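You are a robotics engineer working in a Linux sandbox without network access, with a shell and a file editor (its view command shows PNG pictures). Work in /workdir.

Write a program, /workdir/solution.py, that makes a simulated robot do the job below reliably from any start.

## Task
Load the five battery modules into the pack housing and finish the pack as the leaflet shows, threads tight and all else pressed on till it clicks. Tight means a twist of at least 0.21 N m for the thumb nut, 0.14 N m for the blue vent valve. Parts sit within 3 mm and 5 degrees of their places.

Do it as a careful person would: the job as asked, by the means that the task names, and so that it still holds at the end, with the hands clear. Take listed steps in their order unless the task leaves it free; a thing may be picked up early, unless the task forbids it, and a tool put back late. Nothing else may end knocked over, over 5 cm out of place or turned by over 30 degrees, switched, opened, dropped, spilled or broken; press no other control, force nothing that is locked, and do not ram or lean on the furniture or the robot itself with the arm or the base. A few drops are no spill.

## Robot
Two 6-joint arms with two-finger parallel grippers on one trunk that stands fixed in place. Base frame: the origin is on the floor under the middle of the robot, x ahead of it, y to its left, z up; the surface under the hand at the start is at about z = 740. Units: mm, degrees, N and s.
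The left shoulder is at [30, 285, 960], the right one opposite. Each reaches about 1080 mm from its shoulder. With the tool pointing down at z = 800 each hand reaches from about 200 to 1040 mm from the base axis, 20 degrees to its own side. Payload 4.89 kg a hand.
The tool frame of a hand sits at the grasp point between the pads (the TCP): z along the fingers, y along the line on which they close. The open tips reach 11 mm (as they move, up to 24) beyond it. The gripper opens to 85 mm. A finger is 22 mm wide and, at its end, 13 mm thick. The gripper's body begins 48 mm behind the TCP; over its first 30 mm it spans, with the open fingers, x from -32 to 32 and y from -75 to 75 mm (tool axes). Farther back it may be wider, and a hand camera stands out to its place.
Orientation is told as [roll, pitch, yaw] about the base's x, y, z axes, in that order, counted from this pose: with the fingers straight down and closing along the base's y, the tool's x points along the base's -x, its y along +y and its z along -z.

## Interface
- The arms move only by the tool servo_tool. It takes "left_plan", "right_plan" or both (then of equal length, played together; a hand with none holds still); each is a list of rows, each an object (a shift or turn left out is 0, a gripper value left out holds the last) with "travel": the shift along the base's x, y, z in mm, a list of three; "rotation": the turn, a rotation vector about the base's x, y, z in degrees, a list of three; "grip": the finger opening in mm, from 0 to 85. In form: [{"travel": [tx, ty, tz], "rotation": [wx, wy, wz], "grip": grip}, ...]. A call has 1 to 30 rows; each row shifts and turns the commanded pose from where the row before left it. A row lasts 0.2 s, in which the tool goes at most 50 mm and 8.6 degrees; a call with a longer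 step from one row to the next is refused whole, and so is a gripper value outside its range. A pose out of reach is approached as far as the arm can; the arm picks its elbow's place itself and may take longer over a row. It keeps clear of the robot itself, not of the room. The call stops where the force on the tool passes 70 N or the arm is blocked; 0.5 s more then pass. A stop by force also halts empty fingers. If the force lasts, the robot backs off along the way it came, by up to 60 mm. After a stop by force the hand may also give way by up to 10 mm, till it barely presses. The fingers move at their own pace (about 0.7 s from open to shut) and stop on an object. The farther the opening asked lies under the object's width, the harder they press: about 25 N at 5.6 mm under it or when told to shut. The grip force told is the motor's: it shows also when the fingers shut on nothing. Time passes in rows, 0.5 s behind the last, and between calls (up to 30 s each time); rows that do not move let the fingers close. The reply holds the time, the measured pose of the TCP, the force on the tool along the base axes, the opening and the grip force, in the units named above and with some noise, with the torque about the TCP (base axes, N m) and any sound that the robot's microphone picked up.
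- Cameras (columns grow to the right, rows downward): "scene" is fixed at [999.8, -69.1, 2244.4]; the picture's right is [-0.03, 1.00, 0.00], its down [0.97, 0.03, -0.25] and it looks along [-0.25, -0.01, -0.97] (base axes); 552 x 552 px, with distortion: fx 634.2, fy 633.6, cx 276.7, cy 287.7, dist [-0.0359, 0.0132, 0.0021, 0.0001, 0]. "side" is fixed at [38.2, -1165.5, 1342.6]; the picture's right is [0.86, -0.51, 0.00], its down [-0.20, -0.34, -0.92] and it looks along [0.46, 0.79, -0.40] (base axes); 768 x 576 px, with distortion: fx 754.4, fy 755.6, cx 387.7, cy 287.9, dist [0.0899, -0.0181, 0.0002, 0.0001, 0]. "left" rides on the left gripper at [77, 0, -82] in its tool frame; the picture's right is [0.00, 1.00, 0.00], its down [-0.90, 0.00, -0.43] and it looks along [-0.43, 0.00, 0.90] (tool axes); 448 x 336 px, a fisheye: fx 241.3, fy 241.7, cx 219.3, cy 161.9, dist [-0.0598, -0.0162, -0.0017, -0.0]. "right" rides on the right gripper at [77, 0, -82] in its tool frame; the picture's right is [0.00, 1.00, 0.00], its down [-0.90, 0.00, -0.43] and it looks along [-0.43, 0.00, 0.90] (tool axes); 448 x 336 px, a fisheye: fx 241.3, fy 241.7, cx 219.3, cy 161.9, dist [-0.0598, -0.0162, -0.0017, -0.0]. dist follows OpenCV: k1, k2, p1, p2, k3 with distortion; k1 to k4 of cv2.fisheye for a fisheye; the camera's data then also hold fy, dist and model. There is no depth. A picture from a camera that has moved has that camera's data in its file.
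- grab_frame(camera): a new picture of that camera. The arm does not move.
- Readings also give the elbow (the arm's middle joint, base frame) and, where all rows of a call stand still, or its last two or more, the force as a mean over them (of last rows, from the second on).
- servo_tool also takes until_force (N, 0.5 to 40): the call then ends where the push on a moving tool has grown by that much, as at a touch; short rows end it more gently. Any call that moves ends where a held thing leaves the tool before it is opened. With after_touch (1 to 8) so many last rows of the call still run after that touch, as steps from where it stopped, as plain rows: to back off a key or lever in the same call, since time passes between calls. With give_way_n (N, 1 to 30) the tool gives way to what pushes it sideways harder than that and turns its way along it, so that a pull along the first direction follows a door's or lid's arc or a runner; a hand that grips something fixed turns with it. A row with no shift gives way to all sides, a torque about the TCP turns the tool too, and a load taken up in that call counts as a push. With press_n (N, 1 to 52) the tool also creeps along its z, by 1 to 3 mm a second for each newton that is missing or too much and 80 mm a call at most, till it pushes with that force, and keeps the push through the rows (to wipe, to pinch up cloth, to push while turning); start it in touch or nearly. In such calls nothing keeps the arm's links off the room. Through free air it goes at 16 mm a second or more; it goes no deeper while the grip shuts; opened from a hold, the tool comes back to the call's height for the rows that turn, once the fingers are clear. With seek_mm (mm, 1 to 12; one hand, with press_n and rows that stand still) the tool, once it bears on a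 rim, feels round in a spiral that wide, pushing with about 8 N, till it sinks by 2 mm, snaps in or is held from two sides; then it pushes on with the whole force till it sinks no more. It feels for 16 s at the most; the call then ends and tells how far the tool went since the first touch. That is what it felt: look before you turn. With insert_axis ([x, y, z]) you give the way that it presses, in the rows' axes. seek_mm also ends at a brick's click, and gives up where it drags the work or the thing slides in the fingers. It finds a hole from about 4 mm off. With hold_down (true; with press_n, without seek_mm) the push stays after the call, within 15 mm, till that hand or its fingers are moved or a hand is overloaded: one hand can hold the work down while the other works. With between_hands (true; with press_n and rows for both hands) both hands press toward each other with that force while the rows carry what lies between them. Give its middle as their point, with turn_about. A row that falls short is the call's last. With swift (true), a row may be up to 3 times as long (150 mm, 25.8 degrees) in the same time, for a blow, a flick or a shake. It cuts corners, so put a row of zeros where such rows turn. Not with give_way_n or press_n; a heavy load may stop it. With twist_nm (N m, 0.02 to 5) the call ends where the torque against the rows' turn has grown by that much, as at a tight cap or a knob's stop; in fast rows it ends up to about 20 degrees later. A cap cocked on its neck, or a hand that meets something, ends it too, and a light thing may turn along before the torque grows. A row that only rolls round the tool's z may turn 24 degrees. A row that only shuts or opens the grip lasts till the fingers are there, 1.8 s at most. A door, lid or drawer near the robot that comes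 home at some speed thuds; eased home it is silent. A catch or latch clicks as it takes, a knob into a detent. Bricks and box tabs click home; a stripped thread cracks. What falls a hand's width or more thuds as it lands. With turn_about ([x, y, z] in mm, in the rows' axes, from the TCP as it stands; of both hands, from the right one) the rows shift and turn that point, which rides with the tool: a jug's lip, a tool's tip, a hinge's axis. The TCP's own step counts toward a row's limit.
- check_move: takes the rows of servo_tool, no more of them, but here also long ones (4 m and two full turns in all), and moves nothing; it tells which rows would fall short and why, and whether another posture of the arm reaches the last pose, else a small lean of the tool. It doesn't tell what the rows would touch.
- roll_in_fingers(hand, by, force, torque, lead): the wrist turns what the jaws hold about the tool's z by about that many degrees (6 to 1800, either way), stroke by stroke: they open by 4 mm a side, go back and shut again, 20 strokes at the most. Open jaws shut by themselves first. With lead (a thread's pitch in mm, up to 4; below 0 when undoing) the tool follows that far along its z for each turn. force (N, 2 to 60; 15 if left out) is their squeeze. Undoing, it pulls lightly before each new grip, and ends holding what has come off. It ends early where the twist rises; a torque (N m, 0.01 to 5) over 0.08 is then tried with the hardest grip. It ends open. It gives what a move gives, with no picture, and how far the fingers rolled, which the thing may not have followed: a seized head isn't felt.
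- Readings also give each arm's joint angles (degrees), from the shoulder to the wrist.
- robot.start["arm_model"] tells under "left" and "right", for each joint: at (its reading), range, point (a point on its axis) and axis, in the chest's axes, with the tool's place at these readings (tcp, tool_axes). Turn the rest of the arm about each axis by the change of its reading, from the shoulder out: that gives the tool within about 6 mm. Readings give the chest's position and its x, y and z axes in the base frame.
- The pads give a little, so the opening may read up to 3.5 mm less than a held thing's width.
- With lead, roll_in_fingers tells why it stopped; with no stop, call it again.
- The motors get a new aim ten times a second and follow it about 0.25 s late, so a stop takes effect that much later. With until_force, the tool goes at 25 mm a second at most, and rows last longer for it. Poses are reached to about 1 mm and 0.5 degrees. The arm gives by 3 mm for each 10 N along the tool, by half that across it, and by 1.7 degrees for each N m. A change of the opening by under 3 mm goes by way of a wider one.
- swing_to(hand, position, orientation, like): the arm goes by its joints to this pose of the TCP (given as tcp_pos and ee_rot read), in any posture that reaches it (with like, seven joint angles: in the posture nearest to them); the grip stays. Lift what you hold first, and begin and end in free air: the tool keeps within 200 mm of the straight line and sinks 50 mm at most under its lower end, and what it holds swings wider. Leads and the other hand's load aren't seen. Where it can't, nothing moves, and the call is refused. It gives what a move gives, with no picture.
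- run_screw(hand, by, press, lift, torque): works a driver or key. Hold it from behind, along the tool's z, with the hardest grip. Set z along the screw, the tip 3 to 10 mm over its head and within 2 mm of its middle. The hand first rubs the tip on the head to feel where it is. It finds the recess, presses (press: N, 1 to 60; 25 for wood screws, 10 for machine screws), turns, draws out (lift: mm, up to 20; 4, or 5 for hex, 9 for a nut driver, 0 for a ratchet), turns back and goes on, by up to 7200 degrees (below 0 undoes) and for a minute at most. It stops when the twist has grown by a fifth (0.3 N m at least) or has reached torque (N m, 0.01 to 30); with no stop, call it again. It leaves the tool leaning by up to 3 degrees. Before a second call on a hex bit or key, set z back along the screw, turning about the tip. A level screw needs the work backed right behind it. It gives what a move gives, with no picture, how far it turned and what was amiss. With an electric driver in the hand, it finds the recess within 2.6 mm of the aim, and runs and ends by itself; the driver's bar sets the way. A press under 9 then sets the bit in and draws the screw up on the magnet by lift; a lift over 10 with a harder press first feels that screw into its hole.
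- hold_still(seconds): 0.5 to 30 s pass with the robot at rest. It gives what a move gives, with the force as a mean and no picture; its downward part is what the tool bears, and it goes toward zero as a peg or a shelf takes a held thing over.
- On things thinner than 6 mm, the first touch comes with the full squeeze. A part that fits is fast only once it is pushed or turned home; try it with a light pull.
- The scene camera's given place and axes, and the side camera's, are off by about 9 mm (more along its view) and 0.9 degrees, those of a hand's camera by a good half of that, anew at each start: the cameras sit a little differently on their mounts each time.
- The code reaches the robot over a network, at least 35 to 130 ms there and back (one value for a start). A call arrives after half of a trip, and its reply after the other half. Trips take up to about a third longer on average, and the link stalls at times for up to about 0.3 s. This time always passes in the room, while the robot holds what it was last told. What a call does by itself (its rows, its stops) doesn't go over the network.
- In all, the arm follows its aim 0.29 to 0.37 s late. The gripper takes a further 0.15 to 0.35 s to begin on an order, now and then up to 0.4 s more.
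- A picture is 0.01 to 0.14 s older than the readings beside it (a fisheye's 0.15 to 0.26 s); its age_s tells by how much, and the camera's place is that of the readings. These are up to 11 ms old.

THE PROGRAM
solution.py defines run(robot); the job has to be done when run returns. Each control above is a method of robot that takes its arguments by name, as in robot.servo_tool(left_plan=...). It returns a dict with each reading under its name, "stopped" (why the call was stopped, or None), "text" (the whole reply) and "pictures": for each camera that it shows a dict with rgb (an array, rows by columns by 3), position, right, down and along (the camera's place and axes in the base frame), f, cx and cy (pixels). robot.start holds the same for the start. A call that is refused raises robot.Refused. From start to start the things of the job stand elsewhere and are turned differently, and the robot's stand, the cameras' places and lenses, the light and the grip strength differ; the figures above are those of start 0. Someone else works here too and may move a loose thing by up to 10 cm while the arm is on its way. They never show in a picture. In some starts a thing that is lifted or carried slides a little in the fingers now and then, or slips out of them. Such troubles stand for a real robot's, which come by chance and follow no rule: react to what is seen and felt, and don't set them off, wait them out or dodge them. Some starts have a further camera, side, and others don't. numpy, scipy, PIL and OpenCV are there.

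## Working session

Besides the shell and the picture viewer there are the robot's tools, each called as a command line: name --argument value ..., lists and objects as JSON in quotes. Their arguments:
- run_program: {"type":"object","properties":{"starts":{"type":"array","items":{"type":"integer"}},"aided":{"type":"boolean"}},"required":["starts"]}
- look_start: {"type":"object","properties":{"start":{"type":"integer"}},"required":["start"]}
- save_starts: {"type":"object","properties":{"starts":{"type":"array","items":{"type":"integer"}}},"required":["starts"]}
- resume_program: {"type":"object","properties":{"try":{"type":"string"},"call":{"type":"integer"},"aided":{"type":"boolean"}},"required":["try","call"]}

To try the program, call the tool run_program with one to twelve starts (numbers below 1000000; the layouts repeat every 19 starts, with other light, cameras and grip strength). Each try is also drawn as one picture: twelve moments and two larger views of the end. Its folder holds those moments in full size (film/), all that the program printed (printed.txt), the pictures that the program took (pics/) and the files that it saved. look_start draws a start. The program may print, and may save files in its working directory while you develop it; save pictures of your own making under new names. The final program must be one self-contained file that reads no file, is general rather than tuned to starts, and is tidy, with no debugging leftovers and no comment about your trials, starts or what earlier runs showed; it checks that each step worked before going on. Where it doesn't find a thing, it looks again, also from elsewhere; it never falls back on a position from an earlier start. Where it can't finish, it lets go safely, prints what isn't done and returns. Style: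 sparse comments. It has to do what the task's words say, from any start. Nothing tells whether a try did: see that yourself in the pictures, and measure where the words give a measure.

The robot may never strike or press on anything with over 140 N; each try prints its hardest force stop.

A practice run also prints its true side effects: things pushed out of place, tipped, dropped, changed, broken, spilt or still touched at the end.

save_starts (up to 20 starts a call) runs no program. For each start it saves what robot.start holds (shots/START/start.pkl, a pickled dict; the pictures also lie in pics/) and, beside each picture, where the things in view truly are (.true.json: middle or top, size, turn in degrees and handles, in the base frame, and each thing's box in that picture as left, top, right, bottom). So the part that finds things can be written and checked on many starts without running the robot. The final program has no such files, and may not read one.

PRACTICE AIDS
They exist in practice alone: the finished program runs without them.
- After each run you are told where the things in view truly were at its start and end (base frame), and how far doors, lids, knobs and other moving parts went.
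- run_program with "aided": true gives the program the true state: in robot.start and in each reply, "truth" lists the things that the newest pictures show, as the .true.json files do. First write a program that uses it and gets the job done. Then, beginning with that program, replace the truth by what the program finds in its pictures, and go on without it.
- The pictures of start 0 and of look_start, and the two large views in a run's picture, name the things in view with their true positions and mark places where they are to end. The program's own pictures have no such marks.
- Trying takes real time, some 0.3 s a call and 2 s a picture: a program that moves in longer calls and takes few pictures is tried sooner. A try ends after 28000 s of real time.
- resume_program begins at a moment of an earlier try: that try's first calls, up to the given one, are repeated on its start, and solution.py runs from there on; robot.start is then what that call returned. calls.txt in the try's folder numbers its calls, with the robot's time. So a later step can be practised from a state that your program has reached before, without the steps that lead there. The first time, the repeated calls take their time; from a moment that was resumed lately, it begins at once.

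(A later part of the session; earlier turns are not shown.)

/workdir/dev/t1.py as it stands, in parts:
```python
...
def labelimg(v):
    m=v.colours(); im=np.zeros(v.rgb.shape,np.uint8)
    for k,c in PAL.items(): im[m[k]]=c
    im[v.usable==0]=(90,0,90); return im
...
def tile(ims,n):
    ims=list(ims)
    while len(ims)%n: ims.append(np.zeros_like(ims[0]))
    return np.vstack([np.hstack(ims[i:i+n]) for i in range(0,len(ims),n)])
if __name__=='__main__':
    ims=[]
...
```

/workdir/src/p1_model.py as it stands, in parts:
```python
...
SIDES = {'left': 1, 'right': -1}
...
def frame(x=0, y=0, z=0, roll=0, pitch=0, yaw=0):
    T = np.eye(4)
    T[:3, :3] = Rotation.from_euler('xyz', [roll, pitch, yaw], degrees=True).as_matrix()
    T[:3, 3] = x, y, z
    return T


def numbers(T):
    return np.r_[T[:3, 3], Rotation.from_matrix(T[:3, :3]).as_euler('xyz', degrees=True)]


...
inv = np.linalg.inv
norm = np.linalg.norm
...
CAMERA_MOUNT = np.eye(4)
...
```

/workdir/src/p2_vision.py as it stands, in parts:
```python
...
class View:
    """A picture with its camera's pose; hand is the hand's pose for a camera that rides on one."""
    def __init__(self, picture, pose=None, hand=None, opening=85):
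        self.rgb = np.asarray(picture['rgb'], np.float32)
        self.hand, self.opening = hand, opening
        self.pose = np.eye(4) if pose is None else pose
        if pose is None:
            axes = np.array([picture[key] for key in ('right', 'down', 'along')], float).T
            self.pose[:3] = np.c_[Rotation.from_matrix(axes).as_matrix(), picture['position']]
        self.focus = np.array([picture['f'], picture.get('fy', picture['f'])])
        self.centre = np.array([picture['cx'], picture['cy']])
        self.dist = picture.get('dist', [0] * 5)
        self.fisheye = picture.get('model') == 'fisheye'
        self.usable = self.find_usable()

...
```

View /workdir/pics/a.png

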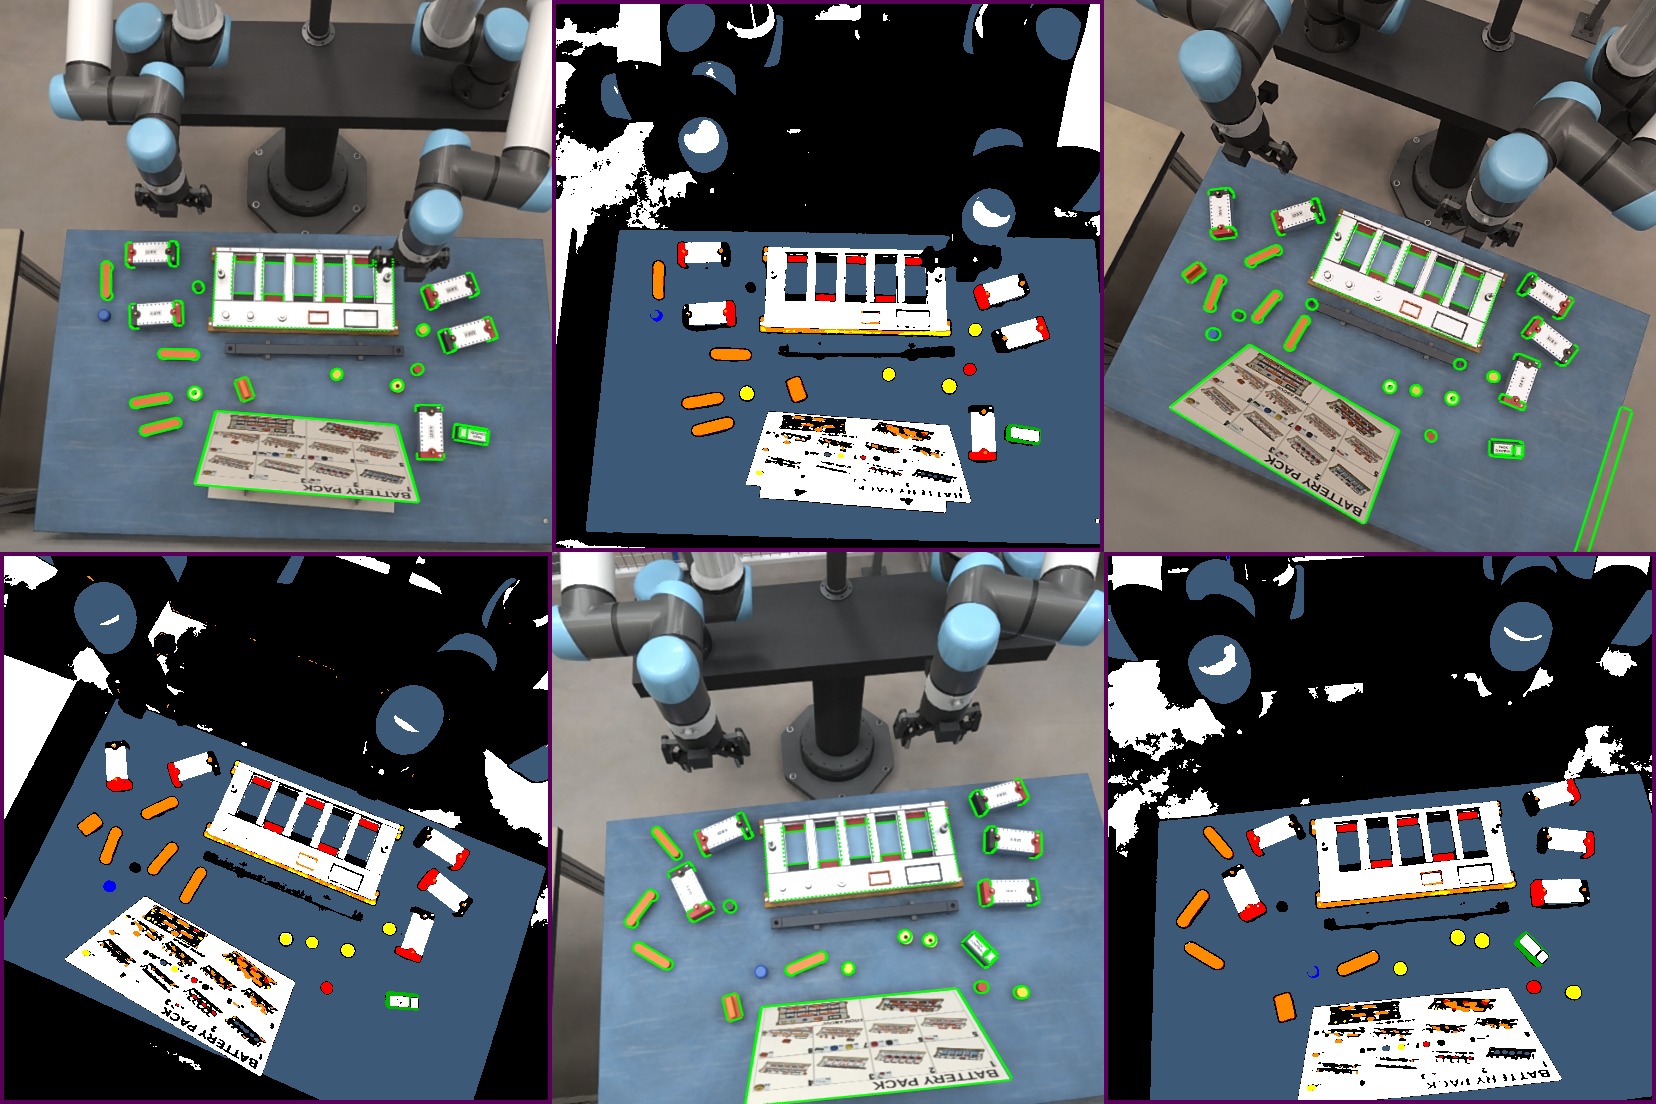

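```bash
cd /workdir; cat dev/base2.py; cat dev/geo.py; cat dev/cal1.py; ls runs/003_start0 runs/004_start0 runs/013_start0 | head -150 | tr '\n' ' '
```

```text
import numpy as np, cv2, pickle, time
from scipy.spatial.transform import Rotation as Rot
def rot(r,p,y): return Rot.from_euler('xyz',[r,p,y],degrees=True).as_matrix()
def tip(g): return np.interp(g,[0,12,24,36,52,70,85],[23.8,24.1,24.1,22.9,20.7,16.1,11])
STD=('t:','left_','right_','chest','left joints','right joints','stops so far')
class A:
    last=None
    def __init__(s,robot,h):
        s.r=robot; s.h=h; A.last=robot.start; s.sync()
    def get(s,k): return np.array(A.last[s.h+'_'+k],float)
    def pos(s): return s.get('tcp_pos')
    def ang(s):
        j=s.get('joint angles'); e=s.get('ee_rot'); g=(j[6]-j[0])*(1 if s.h=='left' else -1)
        e[2]+=360*round((g-e[2])/360); return e
    def F(s): return s.get('force')
    def sync(s): s.aim=np.r_[s.pos(),s.ang()]; s.var=1
    def trim(s):
        k=s.var/(s.var+1); s.aim+=k*(np.r_[s.pos(),s.ang()]-s.aim); s.var=s.var*(1-k)+.02
    def call(s,name,tag=None,**k):
        o=getattr(s.r,name)(**k)
        if 'left_tcp_pos' in o: A.last=o
        ex=[l.split('; the commanded pose now lies on')[0].replace('the force on the tool changed by as much as was asked','touch') for l in o['text'].split('\n') if not l.startswith(STD)]
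        if tag or ex: s.st(tag or name,' | '.join(ex))
        if 'out of reach' in o['text']: raise RuntimeError('reach')
        return o
    def st(s,tag,*a):
        f=lambda k:' '.join(str(x) for x in s.get(k))
        print(tag,f('tcp_pos'),'R',f('ee_rot'),'F',f('force'),'M',f('moment'),'g',s.get('grip_width'),s.get('grasp_force'),*a)
    def rows(s,r,tag=None,**k): return s.call('servo_tool',tag,**{s.h+'_plan':r},**k)
    def move(s,p,yaw=None,grip=None,step=45,tag=None,free=True,wait=1,**k):
        d=np.array(p,float)-s.aim[:3]; yaw=s.aim[5] if yaw is None else yaw; dy=yaw-s.aim[5]; R=[]
        if abs(s.aim[3:5]).max()>.02: R.append({'rotation':Rot.from_matrix(rot(0,0,s.aim[5])@rot(*s.aim[3:]).T).as_rotvec(degrees=True).tolist()})
        n=int(max(1,np.ceil(np.linalg.norm(d)/step),np.ceil(abs(dy)/(20 if np.linalg.norm(d)<1e-9 else 8.3))))
        row={'travel':(d/n).tolist(),'rotation':[0,0,dy/n]}
        if grip is not None: row['grip']=grip
        R+=[row]*n+[{}]*wait; s.aim=np.r_[p,0,0,yaw].astype(float)
        while R:
            o=s.rows(R[:30],tag if len(R)<=30 else None,**k); R=R[30:]
            if o['stopped']:
                if 'until_force' in k: s.aim[2]=s.pos()[2]
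                else: s.sync()
                return o
        s.var+=min(.5,np.linalg.norm(d)/500)
        if free and not k and step<=12: s.trim()
        return o
    def z(s,z,**k): return s.move([*s.aim[:2],z],**k)
    def grip(s,g,tag=None): s.rows([{'grip':g}]); s.rows([{},{}],tag)
    def shot(s,name,cam=None):
        cam=cam or s.h; o=s.r.grab_frame(camera=cam); p=dict(o['pictures'][cam])
        for h in ('left','right'):
            for k in ('_tcp_pos','_ee_rot','_grip_width'): p[h+k]=A.last[h+k]
        pickle.dump(p,open(f'{name}.pkl','wb'))
    def pick(s,name,x,y,yaw,w,ztip,zc=880,sq=12,op=12):
        s.z(max(zc,s.aim[2])); s.move([x,y,zc],yaw,min(85,w+op))
        s.z(ztip+tip(w)+36,step=25)
        for k in (28,22,0): s.move([x,y,ztip+tip(w)+k],yaw,step=4)
        s.grip(max(0,w-sq),name+' grasp'); s.g0=s.pos(); s.z(zc,step=20,tag='  lifted',wait=3)
    def push(s,n,step,fmax):
        for i in range(n):
            o=s.z(s.aim[2]-step,free=False,wait=2,tag='  push')
            if s.F()[2]>fmax or o['stopped']: break
    def release(s,w,zc=880):
        s.z(s.pos()[2],free=False); s.grip(w+5,'  open'); s.z(zc,step=25)
    def above(s,x,y,z,yaw=None,zc=880):
        s.move([x,y,zc],yaw); s.z(z+12,step=20)
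        for k in (8,4,0): s.move([x,y,z+k],yaw,step=2,tag=None if k else '  above')
    def park(s): s.z(900); s.move([480,480 if s.h=='left' else -480,980],0,85)
H=np.array([585,-30,740.])
def wrench(a): return np.r_[a.F(),a.get('moment')]
def put_module(a,i,x,y,yaw,ty,off,err=(0,0)):
    u=np.array([np.cos(np.radians(yaw)),np.sin(np.radians(yaw))])
    a.pick(f'mod{i}',x+off*u[0],y+off*u[1],yaw,52,768)
    off=(a.g0[:2]-[x,y])@u; h=a.g0[2]-740
    t=H[:2]+[off*np.cos(np.radians(ty)),(i-2)*72]+err
    a.above(*t,778+h+3,ty); a.rows([{}]*4); w0=wrench(a)
    for dx in (0,0,-.9,.9,-1.8,1.8):
        if dx or a.aim[2]<778+h: a.z(778+h+3,free=False); a.move([t[0]+dx,t[1],778+h+2],step=1)
        a.z(778+h-3,step=1.5,free=False,wait=4); w=wrench(a)-w0
        print('   probe',(a.pos()-[*(t-err),778+h]).round(1),w.round(2))
        if w[2]<1.5: break
    a.z(762+h-4,step=2.5,until_force=6,tag=f'  down exp {762+h:.1f}')
    a.release(52,850)
def truth(a,word):
    o=a.r.grab_frame(camera=a.h)
    print('   truth',[(t.get('middle'),t.get('turn',t.get('turned'))) if 0 else {k:v for k,v in t.items() if k not in('name','box','size','boxes','handles')} for t in o.get('truth',[]) if word in str(t)])
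def snap(a,name,x,y,yaw,w,ztip,tx,ty,tyaw,ztop,hpart,z0=740):
    a.pick(name,x,y,yaw,w,ztip); a.shot(name+'_g'); h=a.g0[2]-z0
    u=np.array([np.cos(np.radians(yaw)),np.sin(np.radians(yaw))]); off=(a.g0[:2]-[x,y])@u
    t=H[:2]+[tx,ty]+off*np.array([np.cos(np.radians(tyaw)),np.sin(np.radians(tyaw))])
    a.above(*t,740+ztop+h+3,tyaw,890); a.shot(name+'_a'); print('  TCP over bottom',h)
    a.z(740+ztop+h-26,step=2.5,until_force=3,tag='  down'); a.push(8,2,12); a.shot(name+'_b'); z=a.pos()[2]-h+hpart
    a.release(w,z+35); a.move([*(H[:2]+[tx,ty]),z+35],grip=0); a.grip(0); a.z(z+16,step=2.5,until_force=3,tag='  top'); a.push(6,4,38); a.z(z+40,free=False); a.grip(40); a.z(890); a.shot(name+'_c')
def screw(a,name,x,y,w,tx,ty,ztop,torque,n):
    a.pick(name,x,y,0,w,748); h=a.g0[2]-740
    t=H[:2]+[tx,ty]+[a.g0[0]-x,0]; a.above(*t,740+ztop+h+3,0,890); print('  TCP over bottom',h)
    a.z(740+ztop+h-16,step=2.5,until_force=3,tag='  down'); a.push(3,1,3)
    for k in range(n):
        o=a.call('roll_in_fingers','  roll',hand=a.h,by=360 if k==0 else 1440,force=15,torque=torque,lead=1.25); print('   t',o['t'],a.get('joint angles')[6]); truth(a,'thumb'); a.shot(f'{name}_{k}')
        if 'tight' in o['text'] or 'twist' in o['text']: break
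    a.sync(); a.grip(w+10); a.z(890)
def safe(f,a,*k,**kw):
    try: f(a,*k,**kw)
    except Exception as e: print('FAILED',repr(e)); a.sync(); a.grip(60); a.z(900)
def fastscrew(a,name,x,y,w,tx,ty,ztop,torque):
    a.pick(name,x,y,0,w,748); h=a.g0[2]-740
    t=H[:2]+[tx,ty]+[a.g0[0]-x,0]; a.above(*t,740+ztop+h+3,150,890); print('  TCP over bottom',h)
    a.z(740+ztop+h-16,step=2.5,until_force=3,tag='  down'); a.push(1,1,3)
    for k in range(12):
        o=a.rows([{'rotation':[0,0,-20],'travel':[0,0,-1.25/18]}]*15,'  turn',twist_nm=.1); print('   t',o['t'],a.get('joint angles')[6])
        if o['stopped']: break
        a.rows([{'grip':w+8}]); a.rows([{'rotation':[0,0,20]}]*15); a.rows([{'grip':w-12}])
    truth(a,'thumb')
    for k in range(14):
        a.rows([{'rotation':[0,0,-3]},{},{},{}],'  tighten')
    truth(a,'thumb')
    a.sync(); a.grip(w+10); a.z(890)
from cam import *
from scipy.spatial.transform import Rotation as Rot
import copy
R0=np.diag([-1.,1,-1])
def rot(r,p,y): return Rot.from_euler('xyz',[r,p,y],degrees=True).as_matrix()
def rv(w): return Rot.from_rotvec(np.radians(w)).as_matrix()
NOM=np.array([[0,-0.9023,-0.4311],[1,0,0],[0,-0.4311,0.9023]]); u,_,v=np.linalg.svd(NOM); NOM=u@v
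def corrected(c,x,mode='cam'):
    k=copy.copy(c)
    if mode=='tcp':
        R=rot(*c.d[c.h+'_ee_rot'])@R0; p=np.array(c.d[c.h+'_tcp_pos'])+R@[77,0,-82]; Rc=R@NOM
    else: p,Rc=c.p,c.R
    k.p=p+Rc@NOM.T@x[:3]; k.R=Rc@rv(x[3:6])
    return k
def seg(a,b,n,side,w,m=0):
    a=np.array(a,float); b=np.array(b,float); t=(np.arange(n)+.5)/n
    d=(b-a)/np.linalg.norm(b-a); a=a+m*d; b=b-m*d
    return np.c_[a+t[:,None]*(b-a),np.tile(d,(n,1)),np.tile(side,(n,1)),np.tile(w,(n,1))]
def hidden(o,P,boxes):
    d=P-o; h=np.zeros(len(P),bool)
    for lo,hi in boxes:
        t0=(np.array(lo)-o)/d; t1=(np.array(hi)-o)/d
        a=np.minimum(t0,t1).max(1); b=np.maximum(t0,t1).min(1)
        h|=(a<b)&(a<0.995)&(b>0)
    return h
def measure(c,P,T,S,W,span):
    uv=c.proj(P); t=c.proj(P+T*.2)-uv; t/=np.linalg.norm(t,axis=1,keepdims=True)
    n=np.c_[-t[:,1],t[:,0]]; n*=np.sign(((c.proj(P+S*.2)-uv)*n).sum(1))[:,None]
    s=np.arange(-span-1,span+1.01,.5); im=c.img[...,::-1].astype(np.float32); pr=0
    for k in (-1,0,1):
        g=(uv[:,None]+s[None,:,None]*n[:,None]+k*t[:,None]).astype(np.float32)
        pr=pr+(cv2.remap(im,g[...,0],g[...,1],cv2.INTER_CUBIC)*W[:,None]).sum(2)/3
    g=pr[:,2:]-pr[:,:-2]; s=s[1:-1]
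    pk=(g[:,1:-1]>=g[:,:-2])&(g[:,1:-1]>=g[:,2:]); i=np.argmax((g*np.exp(-.5*(s/span)**2))[:,1:-1]*pk,1)+1; r=np.arange(len(P))
    a,b,d=g[r,i-1],g[r,i],g[r,i+1]
    off=s[i]+.25*(a-d)/np.minimum(a-2*b+d,-1e-6)
    ok=(b>8)&(b>=a)&(b>=d)
    return uv,n,off,ok
def free(c,uv):
    x,y=uv.T
    return (x>8)&(x<440)&(y>4)&(np.hypot(x-c.cx,y-c.cy)<222)&((y<200)|((y<290)&(x>155)&(x<285)))
CAL={'left':np.array([-2.08,3.07,3.71,.19,-.22,.39]),'right':np.array([7.23,-.49,-8.05,-.04,-.08,-.55])}
def V(run,n):
    import glob
    c=loadp(glob.glob(f'/workdir/runs/{run:03d}_*/{n}.pkl')[0])
    c.h=min(('left','right'),key=lambda h:np.linalg.norm(c.p-c.d[h+'_tcp_pos']))
    return corrected(c,CAL[c.h],'tcp')
def crop(c,P,r=60,s=3.5):
    u=c.proj(np.array(P,float)); M=np.array([[s,0,(r-u[0])*s],[0,s,(r-u[1])*s]])
    return cv2.warpAffine(c.img,M,(int(2*r*s),int(2*r*s)),flags=cv2.INTER_CUBIC),M
def tile(ims,n):
    ims=list(ims)
    while len(ims)%n: ims.append(np.zeros_like(ims[0]))
    return np.vstack([np.hstack(ims[i:i+n]) for i in range(0,len(ims),n)])
from geo import *
import sys
mode=sys.argv[1]
views=[]
for h in ('left','right'):
    for k in range(12):
        c=loadp(f'../runs/003_start0/cal_{h}_{k}.pkl'); c.h=h; views.append(c)
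par=dict(hx=586,hy=-21,hyaw=-0.5,zf=756,zt=772,pitch=72,a=39,b=57,w=24,L=216,far=126,bw=27.5,bl=61,dx=0,dy=0,dz=0,dyaw=0)
for h in 'lr':
    for i in range(6): par[f'{h}{i}']=0
par['r0']=-6; par['r1']=5
par['l0']=0;par['l1']=0
RED=np.array([1,-.5,-.5]); LUM=np.ones(3)/3; BR=np.array([-1,0,1.])
def model(p):
    E=[]; G=[]
    def add(g,e): E.append(e); G.extend([g]*len(e))
    for i in range(5):
        y=(i-2)*p['pitch']
        for s in (-1,1):
            red=(s<0)==(i%2==0)
            add('a',seg([s*p['a'],y-22,p['zf']],[s*p['a'],y+22,p['zf']],10,[s,0,0],RED if red else -LUM))
            add('b',seg([s*p['b'],y-20,p['zf']],[s*p['b'],y+20,p['zf']],6,[s,0,0],-RED if red else LUM))
            if red:
              for t in (-1,1): add('w',seg([s*42,y+t*p['w'],p['zf']],[s*54,y+t*p['w'],p['zf']],4,[0,t,0],-RED))
            add('bw',seg([-50,y+s*p['bw'],p['zt']],[50,y+s*p['bw'],p['zt']],12,[0,s,0],LUM))
    for s in (-1,1): add('L',seg([-55,s*p['L'],p['zt']],[115,s*p['L'],p['zt']],25,[0,s,0],-LUM))
    add('far',seg([p['far'],-205,p['zt']],[p['far'],205,p['zt']],50,[1,0,0],-LUM))
    return np.vstack(E),np.array(G)
def pose(p,c):
    r=c.h=='right'
    return rot(0,0,p['hyaw']+r*p['dyaw']),np.array([p['hx']+r*p['dx'],p['hy']+r*p['dy'],r*p['dz']])
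def cam(p,c): return corrected(c,np.array([p[f'{c.h[0]}{i}'] for i in range(6)],float),mode)
def solve(keys,spans,groups=None):
  for span in spans:
    E,G=model(par); obs=[]
    boxes=[([-61,(i-2.5)*72-9.5,750],[61,(i-2.5)*72+9.5,par['zt']-.3]) for i in range(6)]+[([60,-216,750],[120,216,par['zt']-.3]),([-75,-216,750],[-60,216,par['zt']-.3])]
    for c in views:
        k=cam(par,c); R,t=pose(par,c); P=E[:,:3]@R.T+t; o=R.T@(k.p-t)
        m=free(k,k.proj(P))&(((P-k.p)@k.R[:,2])>30)&~(hidden(o,E[:,:3],boxes)&(E[:,2]<par['zt']-1))
        m&=~((G=='bw')&(((o-E[:,:3])*E[:,6:9]).sum(1)<30))
        if groups: m&=np.isin(G,groups)
        idx=np.where(m)[0]
        uv,n,off,ok=measure(k,P[idx],E[idx,3:6]@R.T,E[idx,6:9]@R.T,E[idx,9:],span)
        obs.append((c,idx[ok],(uv+n*off[:,None])[ok],n[ok]))
    def res(p):
        E,_=model(p); out=[]
        for c,idx,q,n in obs:
            R,t=pose(p,c); out.append(((cam(p,c).proj(E[idx,:3]@R.T+t)-q)*n).sum(1))
        return np.concatenate(out)
    r=res(par); J=np.array([(res({**par,k:par[k]+1e-3})-r)/1e-3 for k in keys]).T
    d=np.zeros(len(keys))
    for it in range(15):
        e=r+J@d; w=1/(1+(e/(span*.15))**2)
        d=-np.linalg.solve(J.T@(J*w[:,None])+1e-3*np.eye(len(keys)),J.T@(w*r))
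    for k,x in zip(keys,d): par[k]+=x
    e=r+J@d
    print(span,len(e),'mad',np.median(abs(e)).round(3))
  g=np.concatenate([G[o[1]] for o in obs]); v=np.concatenate([[i]*len(o[1]) for i,o in enumerate(obs)])
  print({k:(int((g==k).sum()),float(np.median(abs(e[g==k])).round(2))) for k in set(g)})
  print([float(np.median(abs(e[v==i])).round(2)) for i in range(len(obs))])
  print({k:round(float(x),2) for k,x in par.items()})
cams=[f'{h}{i}' for h in 'lr' for i in range(6)]
solve(['hx','hy','hyaw','zf','a']+cams,[14,10,7],['a','L','far'])
solve(['hx','hy','hyaw','zf','a','zt','L','far']+cams,[6,4],['a','L','far'])
solve(list(par),[4,3,2,2])
pickle.dump(par,open(f'par_{mode}.pkl','wb'))
runs/003_start0: cal_left_0.pkl cal_left_1.pkl cal_left_10.pkl cal_left_11.pkl cal_left_2.pkl cal_left_3.pkl cal_left_4.pkl cal_left_5.pkl cal_left_6.pkl cal_left_7.pkl cal_left_8.pkl cal_left_9.pkl cal_right_0.pkl cal_right_1.pkl cal_right_10.pkl cal_right_11.pkl cal_right_2.pkl cal_right_3.pkl cal_right_4.pkl cal_right_5.pkl cal_right_6.pkl cal_right_7.pkl cal_right_8.pkl cal_right_9.pkl calls.txt film film.png pics printed.txt solution.py  runs/004_start0: bar0.pkl bar1.pkl calls.txt ctl0.pkl ctl1.pkl ctl2.pkl ctl3.pkl film film.png link0.pkl link1.pkl link2.pkl linkb0.pkl mod0.pkl mod1.pkl mod2.pkl mod3.pkl nut0.pkl nut1.pkl pics plug0.pkl plug1.pkl plug2.pkl plug3.pkl port0.pkl port1.pkl printed.txt red0.pkl red1.pkl scene.pkl sock0.pkl sock1.pkl solution.py stud0.pkl stud1.pkl stud2.pkl studl0.pkl studl1.pkl valve0.pkl valve1.pkl valve2.pkl vent0.pkl yel0.pkl yel1.pkl  runs/013_start0: calls.txt film film.png link_a.pkl link_b.pkl link_c.pkl link_g.pkl pics printed.txt solution.py 
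```

```bash
cd /workdir; cat > dev/t2.py <<'EOF'
from t1 import *
CAL={'left':np.array([-2.08,3.07,3.71,.19,-.22,.39]),'right':np.array([7.23,-.49,-8.05,-.04,-.08,-.55])}
def mount(h):
    M=CAMERA_MOUNT.copy(); c=CAL[h]; M[:3,3]+=c[:3]*[-1,1,-1]; M[:3,:3]=M[:3,:3]@Rotation.from_rotvec(np.radians(c[3:])).as_matrix(); return M
def load(run,name,cal=True):
    p=pickle.load(open(glob.glob(f'/workdir/runs/{run:03d}_start0/{name}.pkl')[0],'rb'))
    h=min(SIDES,key=lambda h:norm(np.subtract(p['position'],p[h+'_tcp_pos'])))
    T=frame(*p[h+'_tcp_pos'],*p[h+'_ee_rot'])
    v=View(p,T@(mount(h) if cal else CAMERA_MOUNT),T,p[h+'_grip_width']); v.h=h; v.p=p
    return v
if __name__=='__main__':
    ims=[]
    for run,name in [(4,'nut0'),(4,'yel0'),(4,'valve0'),(4,'bar0'),(4,'link0'),(13,'link_g')]:
        v=load(run,name); n=View(v.p); print(name,numbers(inv(v.hand@CAMERA_MOUNT)@n.pose),numbers(v.hand),v.opening)
        ims+=[v.rgb[...,::-1].astype(np.uint8),labelimg(v)]
    cv2.imwrite('/workdir/pics/a.png',tile(ims,4))
EOF
cd dev; python t2.py; python - <<'EOF'
import pickle
s=pickle.load(open('/workdir/shots/0/start.pkl','rb'))
print(s.keys()); print({k:(v if k!='rgb' else None) for k,v in s['pictures']['left'].items()}); print(s['text'][:1500]); print(s['arm_model'])
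EOF
```

```text
nut0 [-0.7 -0.6 -0.2 -0.   0.   0. ] [ 872.7 -303.2  875.2   -4.9   18.8  -11.9] 85.2
yel0 [-0.6  0.5  1.   0.   0.1  0.1] [833.3  82.5 875.6   0.1  15.5   0. ] 85.1
valve0 [-0.5 -0.6  0.1 -0.   0.   0. ] [ 733.7 -492.5  796.6    0.2   25.1    0.4] 85.2
bar0 [-0.3 -0.8  0.2 -0.   0.1  0. ] [ 790.4 -200.4  804.3   -0.1   25.1    0. ] 85.2
link0 [-0.4 -1.   0.  -0.1  0.1  0. ] [ 808.7 -322.7  797.8    0.4   25.3    0. ] 85.2
link_g [-0.2 -0.6 -0.4 -0.   0.   0. ] [ 595.7 -510.7  880.2   -0.     0.1    3.9] 22.1
dict_keys(['stopped', 'text', 't', 'left_tcp_pos', 'left_ee_rot', 'left_force', 'left_moment', 'left_grip_width', 'left_grasp_force', 'left_joint angles', 'left_elbow', 'right_tcp_pos', 'right_ee_rot', 'right_force', 'right_moment', 'right_grip_width', 'right_grasp_force', 'right_joint angles', 'right_elbow', 'chest position', 'chest axes', 'pictures', 'arm_model'])
{'position': array([ 561.2,  155.2, 1134.6]), 'right': array([7.e-04, 1.e+00, 6.e-04]), 'down': array([ 9.022e-01, -9.000e-04,  4.313e-01]), 'along': array([ 4.313e-01,  2.000e-04, -9.022e-01]), 'f': 241.3, 'cx': 219.3, 'cy': 161.9, 'fy': 241.7, 'dist': array([-0.0598, -0.0162, -0.0017, -0.    ]), 'model': 'fisheye', 'age_s': 0.233, 'rgb': None}
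t: 0.0
left_tcp_pos: [637.8, 155.4, 1053.3]
left_ee_rot: [0.0, 0.0, 0.0]
left_force: [-0.3, -0.4, 0.6]
left_moment: [-0.01, 0.01, -0.02]
left_grip_width: 85.1
left_grasp_force: 0.1
left_joint angles: [12.4, 18.5, 0.0, 81.5, 100.0, 90.0, 12.4]
left_elbow: [190.9, 383.6, 1363.9]
right_tcp_pos: [517.4, -296.7, 1040.2]
right_ee_rot: [0.0, 0.0, 0.0]
right_force: [0.1, 0.3, 0.7]
right_moment: [0.0, 0.01, 0.03]
right_grip_width: 85.2
right_grasp_force: 0.0
right_joint angles: [-1.3, -3.3, 0.0, 108.3, 105.1, 90.0, -1.3]
right_elbow: [35.4, -410.8, 1383.6]
chest position: [-0.0, 0.0, 960.1]
chest axes: [[1.0, 0.0, 0.0], [0.0, 1.0, 0.0], [0.0, 0.0, 1.0]]
{'left': {'at': [12.42, 18.52, 0.0, 81.45, 99.99, 89.98, 12.42], 'range': [[-170.0, 170.0], [-95.0, 112.0], [0.0, 0.0], [2.0, 164.0], [-66.0, 273.0], [-170.0, 170.0], [-175.0, 175.0]], 'point': [[60.0, 420.0, 0.0], [30.3, 285.2, 0.0], [30.3, 285.2, 0.0], [190.3, 384.1, 403.0], [567.4, 301.1, 335.1], [540.1, 177.1, 335.1], [637.7, 155.5, 235.1]], 'axis': [[0.0, 0.0, -1.0], [0.2151, 0.9766, 0.0], [0.0, 0.0, 0.0], [0.2151, 0.9766, 0.0], [-0.2151, -0.9766, 0.0], [0.9766, -0.2151, 0.0002], [-0.0002, 0.0003, 1.0]], 'slides': [False, False, False, False, False, False, False], 'tcp': [637.8, 155.5, 93.1], 'tool_axes': [[-1.0, 0.0, -0.0002], [0.0, 1.0, -0.0003], [0.0002, -0.0003, -1.0]]}, 'right': {'at': [-1.33, -3.26, 0.0, 108.34, 105.09, 90.0, -1.33], 'range': [[-170.0, 170.0], [-95.0, 112.0], [0.0, 0.0], [2.0, 164.0], [-66.0, 273.0], [-170.0, 170.0], [-175.0, 175.0]], 'point': [[60.0, -420.0, 0.0], [63.2, -282.0, 0.0], [63.2, -282.0, 0.0], [36.0, -412.4, 424.3], [414.4, -421.2, 322.3], [417.4, -294.3, 322.3], [517.4, -296.6, 222.3]], 'axis': [[0.0, 0.0, 1.0], [0.0232, 0.9997, 0.0], [0.0, 0.0, 0.0], [0.0232, 0.9997, 0.0], [-0.0232, -0.9997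, 0.0], [-0.9997, 0.0232, -0.0001], [0.0001, 0.0, -1.0]], 'slides': [False, False, False, False, False, False, False], 'tcp': [517.4, -296.6, 80.3], 'tool_axes': [[-1.0, 0.0, -0.0001], [0.0, 1.0, 0.0], [0.0001, 0.0, -1.0]]}}
```

View /workdir/pics/a.png

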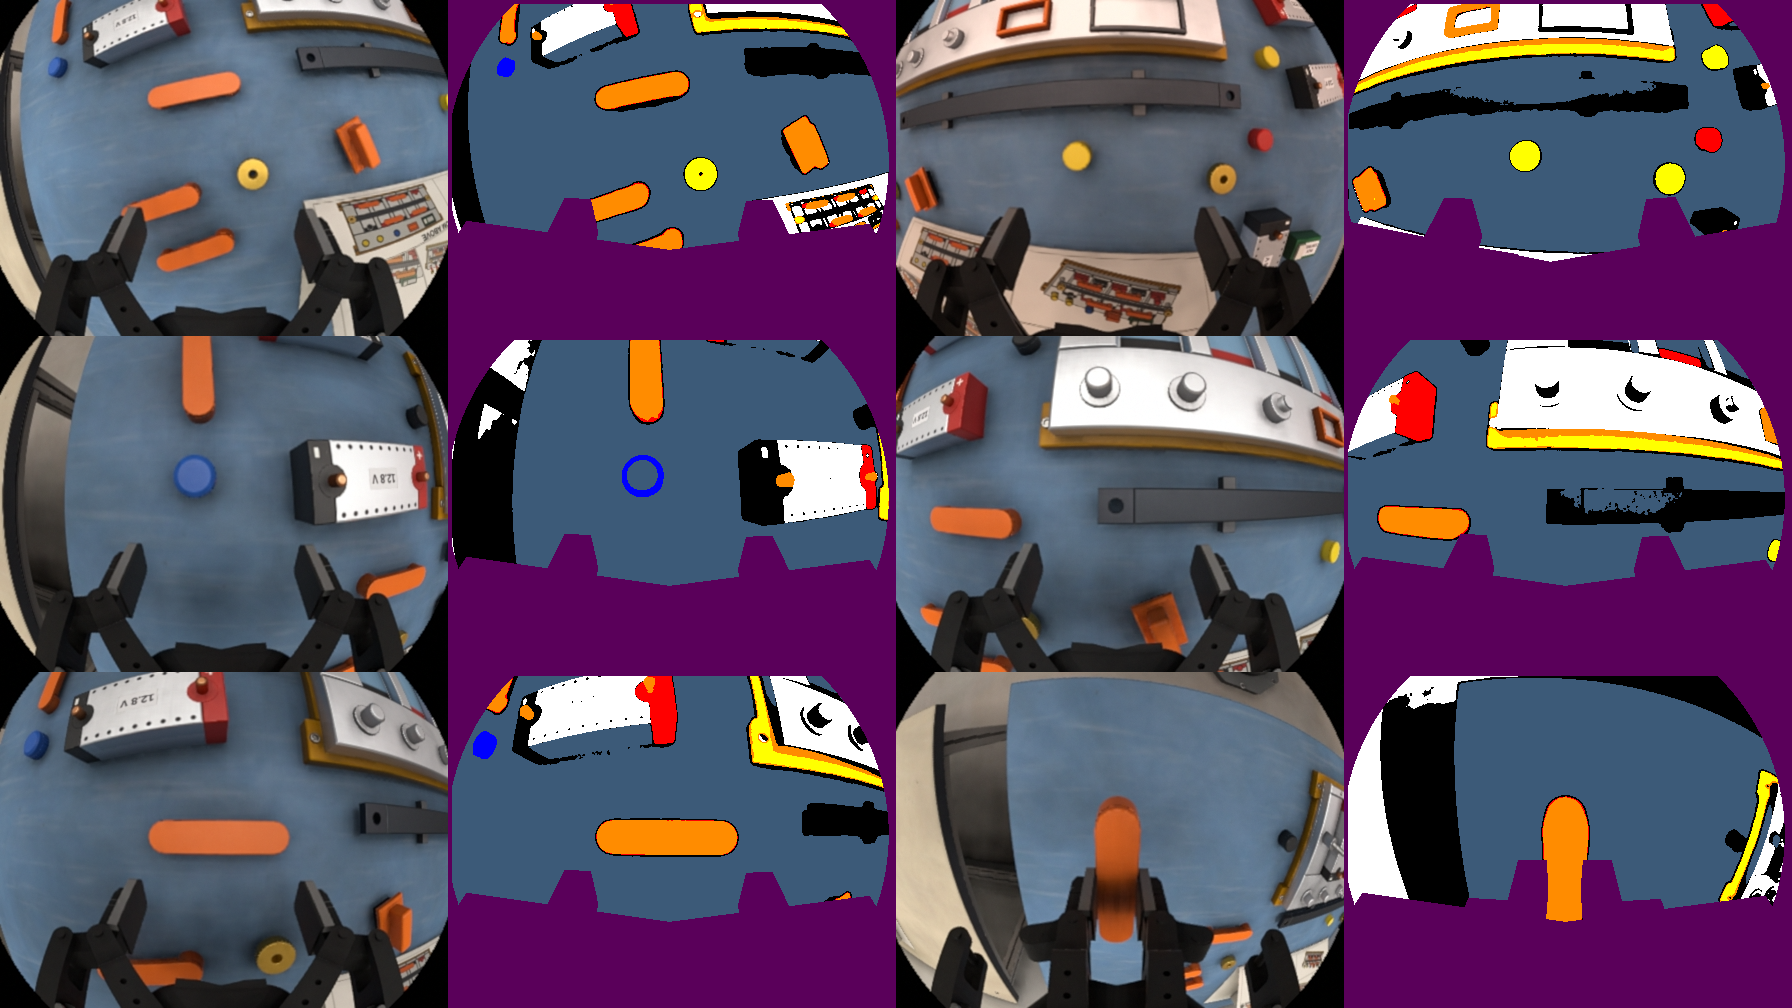

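```bash
cd /workdir/dev; cat > t3.py <<'EOF'
from t2 import *
def feat(self,thr=.15):
    rgb = cv2.GaussianBlur(self.rgb, (0, 0), .6) + 4
    usable = (self.usable > 0) & (rgb.max(2) > 50)
    blueness = np.log(rgb[..., 2] / rgb[..., 0])
    table = np.median(rgb[usable & (blueness >= np.percentile(blueness[usable], 75))], 0)
    relative = np.log(rgb / table)
    grey = relative.mean(2)
    plain = (usable & (np.ptp(relative, axis=2) < thr) & (abs(grey) < .6)).astype(np.float32)
    t2 = (cv2.GaussianBlur(rgb * plain[..., None], (0, 0), 16) + .03 * table) / (cv2.GaussianBlur(plain, (0, 0), 16)[..., None] + .03)
    r, g, b = np.moveaxis(np.log(rgb / t2), -1, 0)
    print(table, np.log(table/table[1]).round(2).tolist())
    cm=lambda a,s: cv2.applyColorMap(np.clip(128+a/s*128,0,255).astype(np.uint8),cv2.COLORMAP_TURBO)
    return [cv2.resize(i,(420,315 if self.fisheye else 420))[-315:] for i in [self.rgb[...,::-1].astype(np.uint8),cm(r-b,.5),cm((r+g+b)/3,1),cm(b-g,.4)]]
ims=[]
for n in (13,4): ims+=feat(View(pickle.load(open(f'/workdir/shots/{n}/start.pkl','rb'))['pictures']['scene']))
for run,name in [(4,'yel0'),(4,'valve0')]: ims+=feat(load(run,name))
cv2.imwrite('/workdir/pics/a.png',tile(ims,4))
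EOF
python t3.py
```

```text
[111.3 141.1 169.9] [-0.23999999463558197, 0.0, 0.1899999976158142]
[ 97.4 113.7 131. ] [-0.15000000596046448, 0.0, 0.14000000059604645]
[ 93.8 103.7 117.3] [-0.10000000149011612, 0.0, 0.11999999731779099]
[ 87.1 107.4 128.8] [-0.20999999344348907, 0.0, 0.18000000715255737]
```

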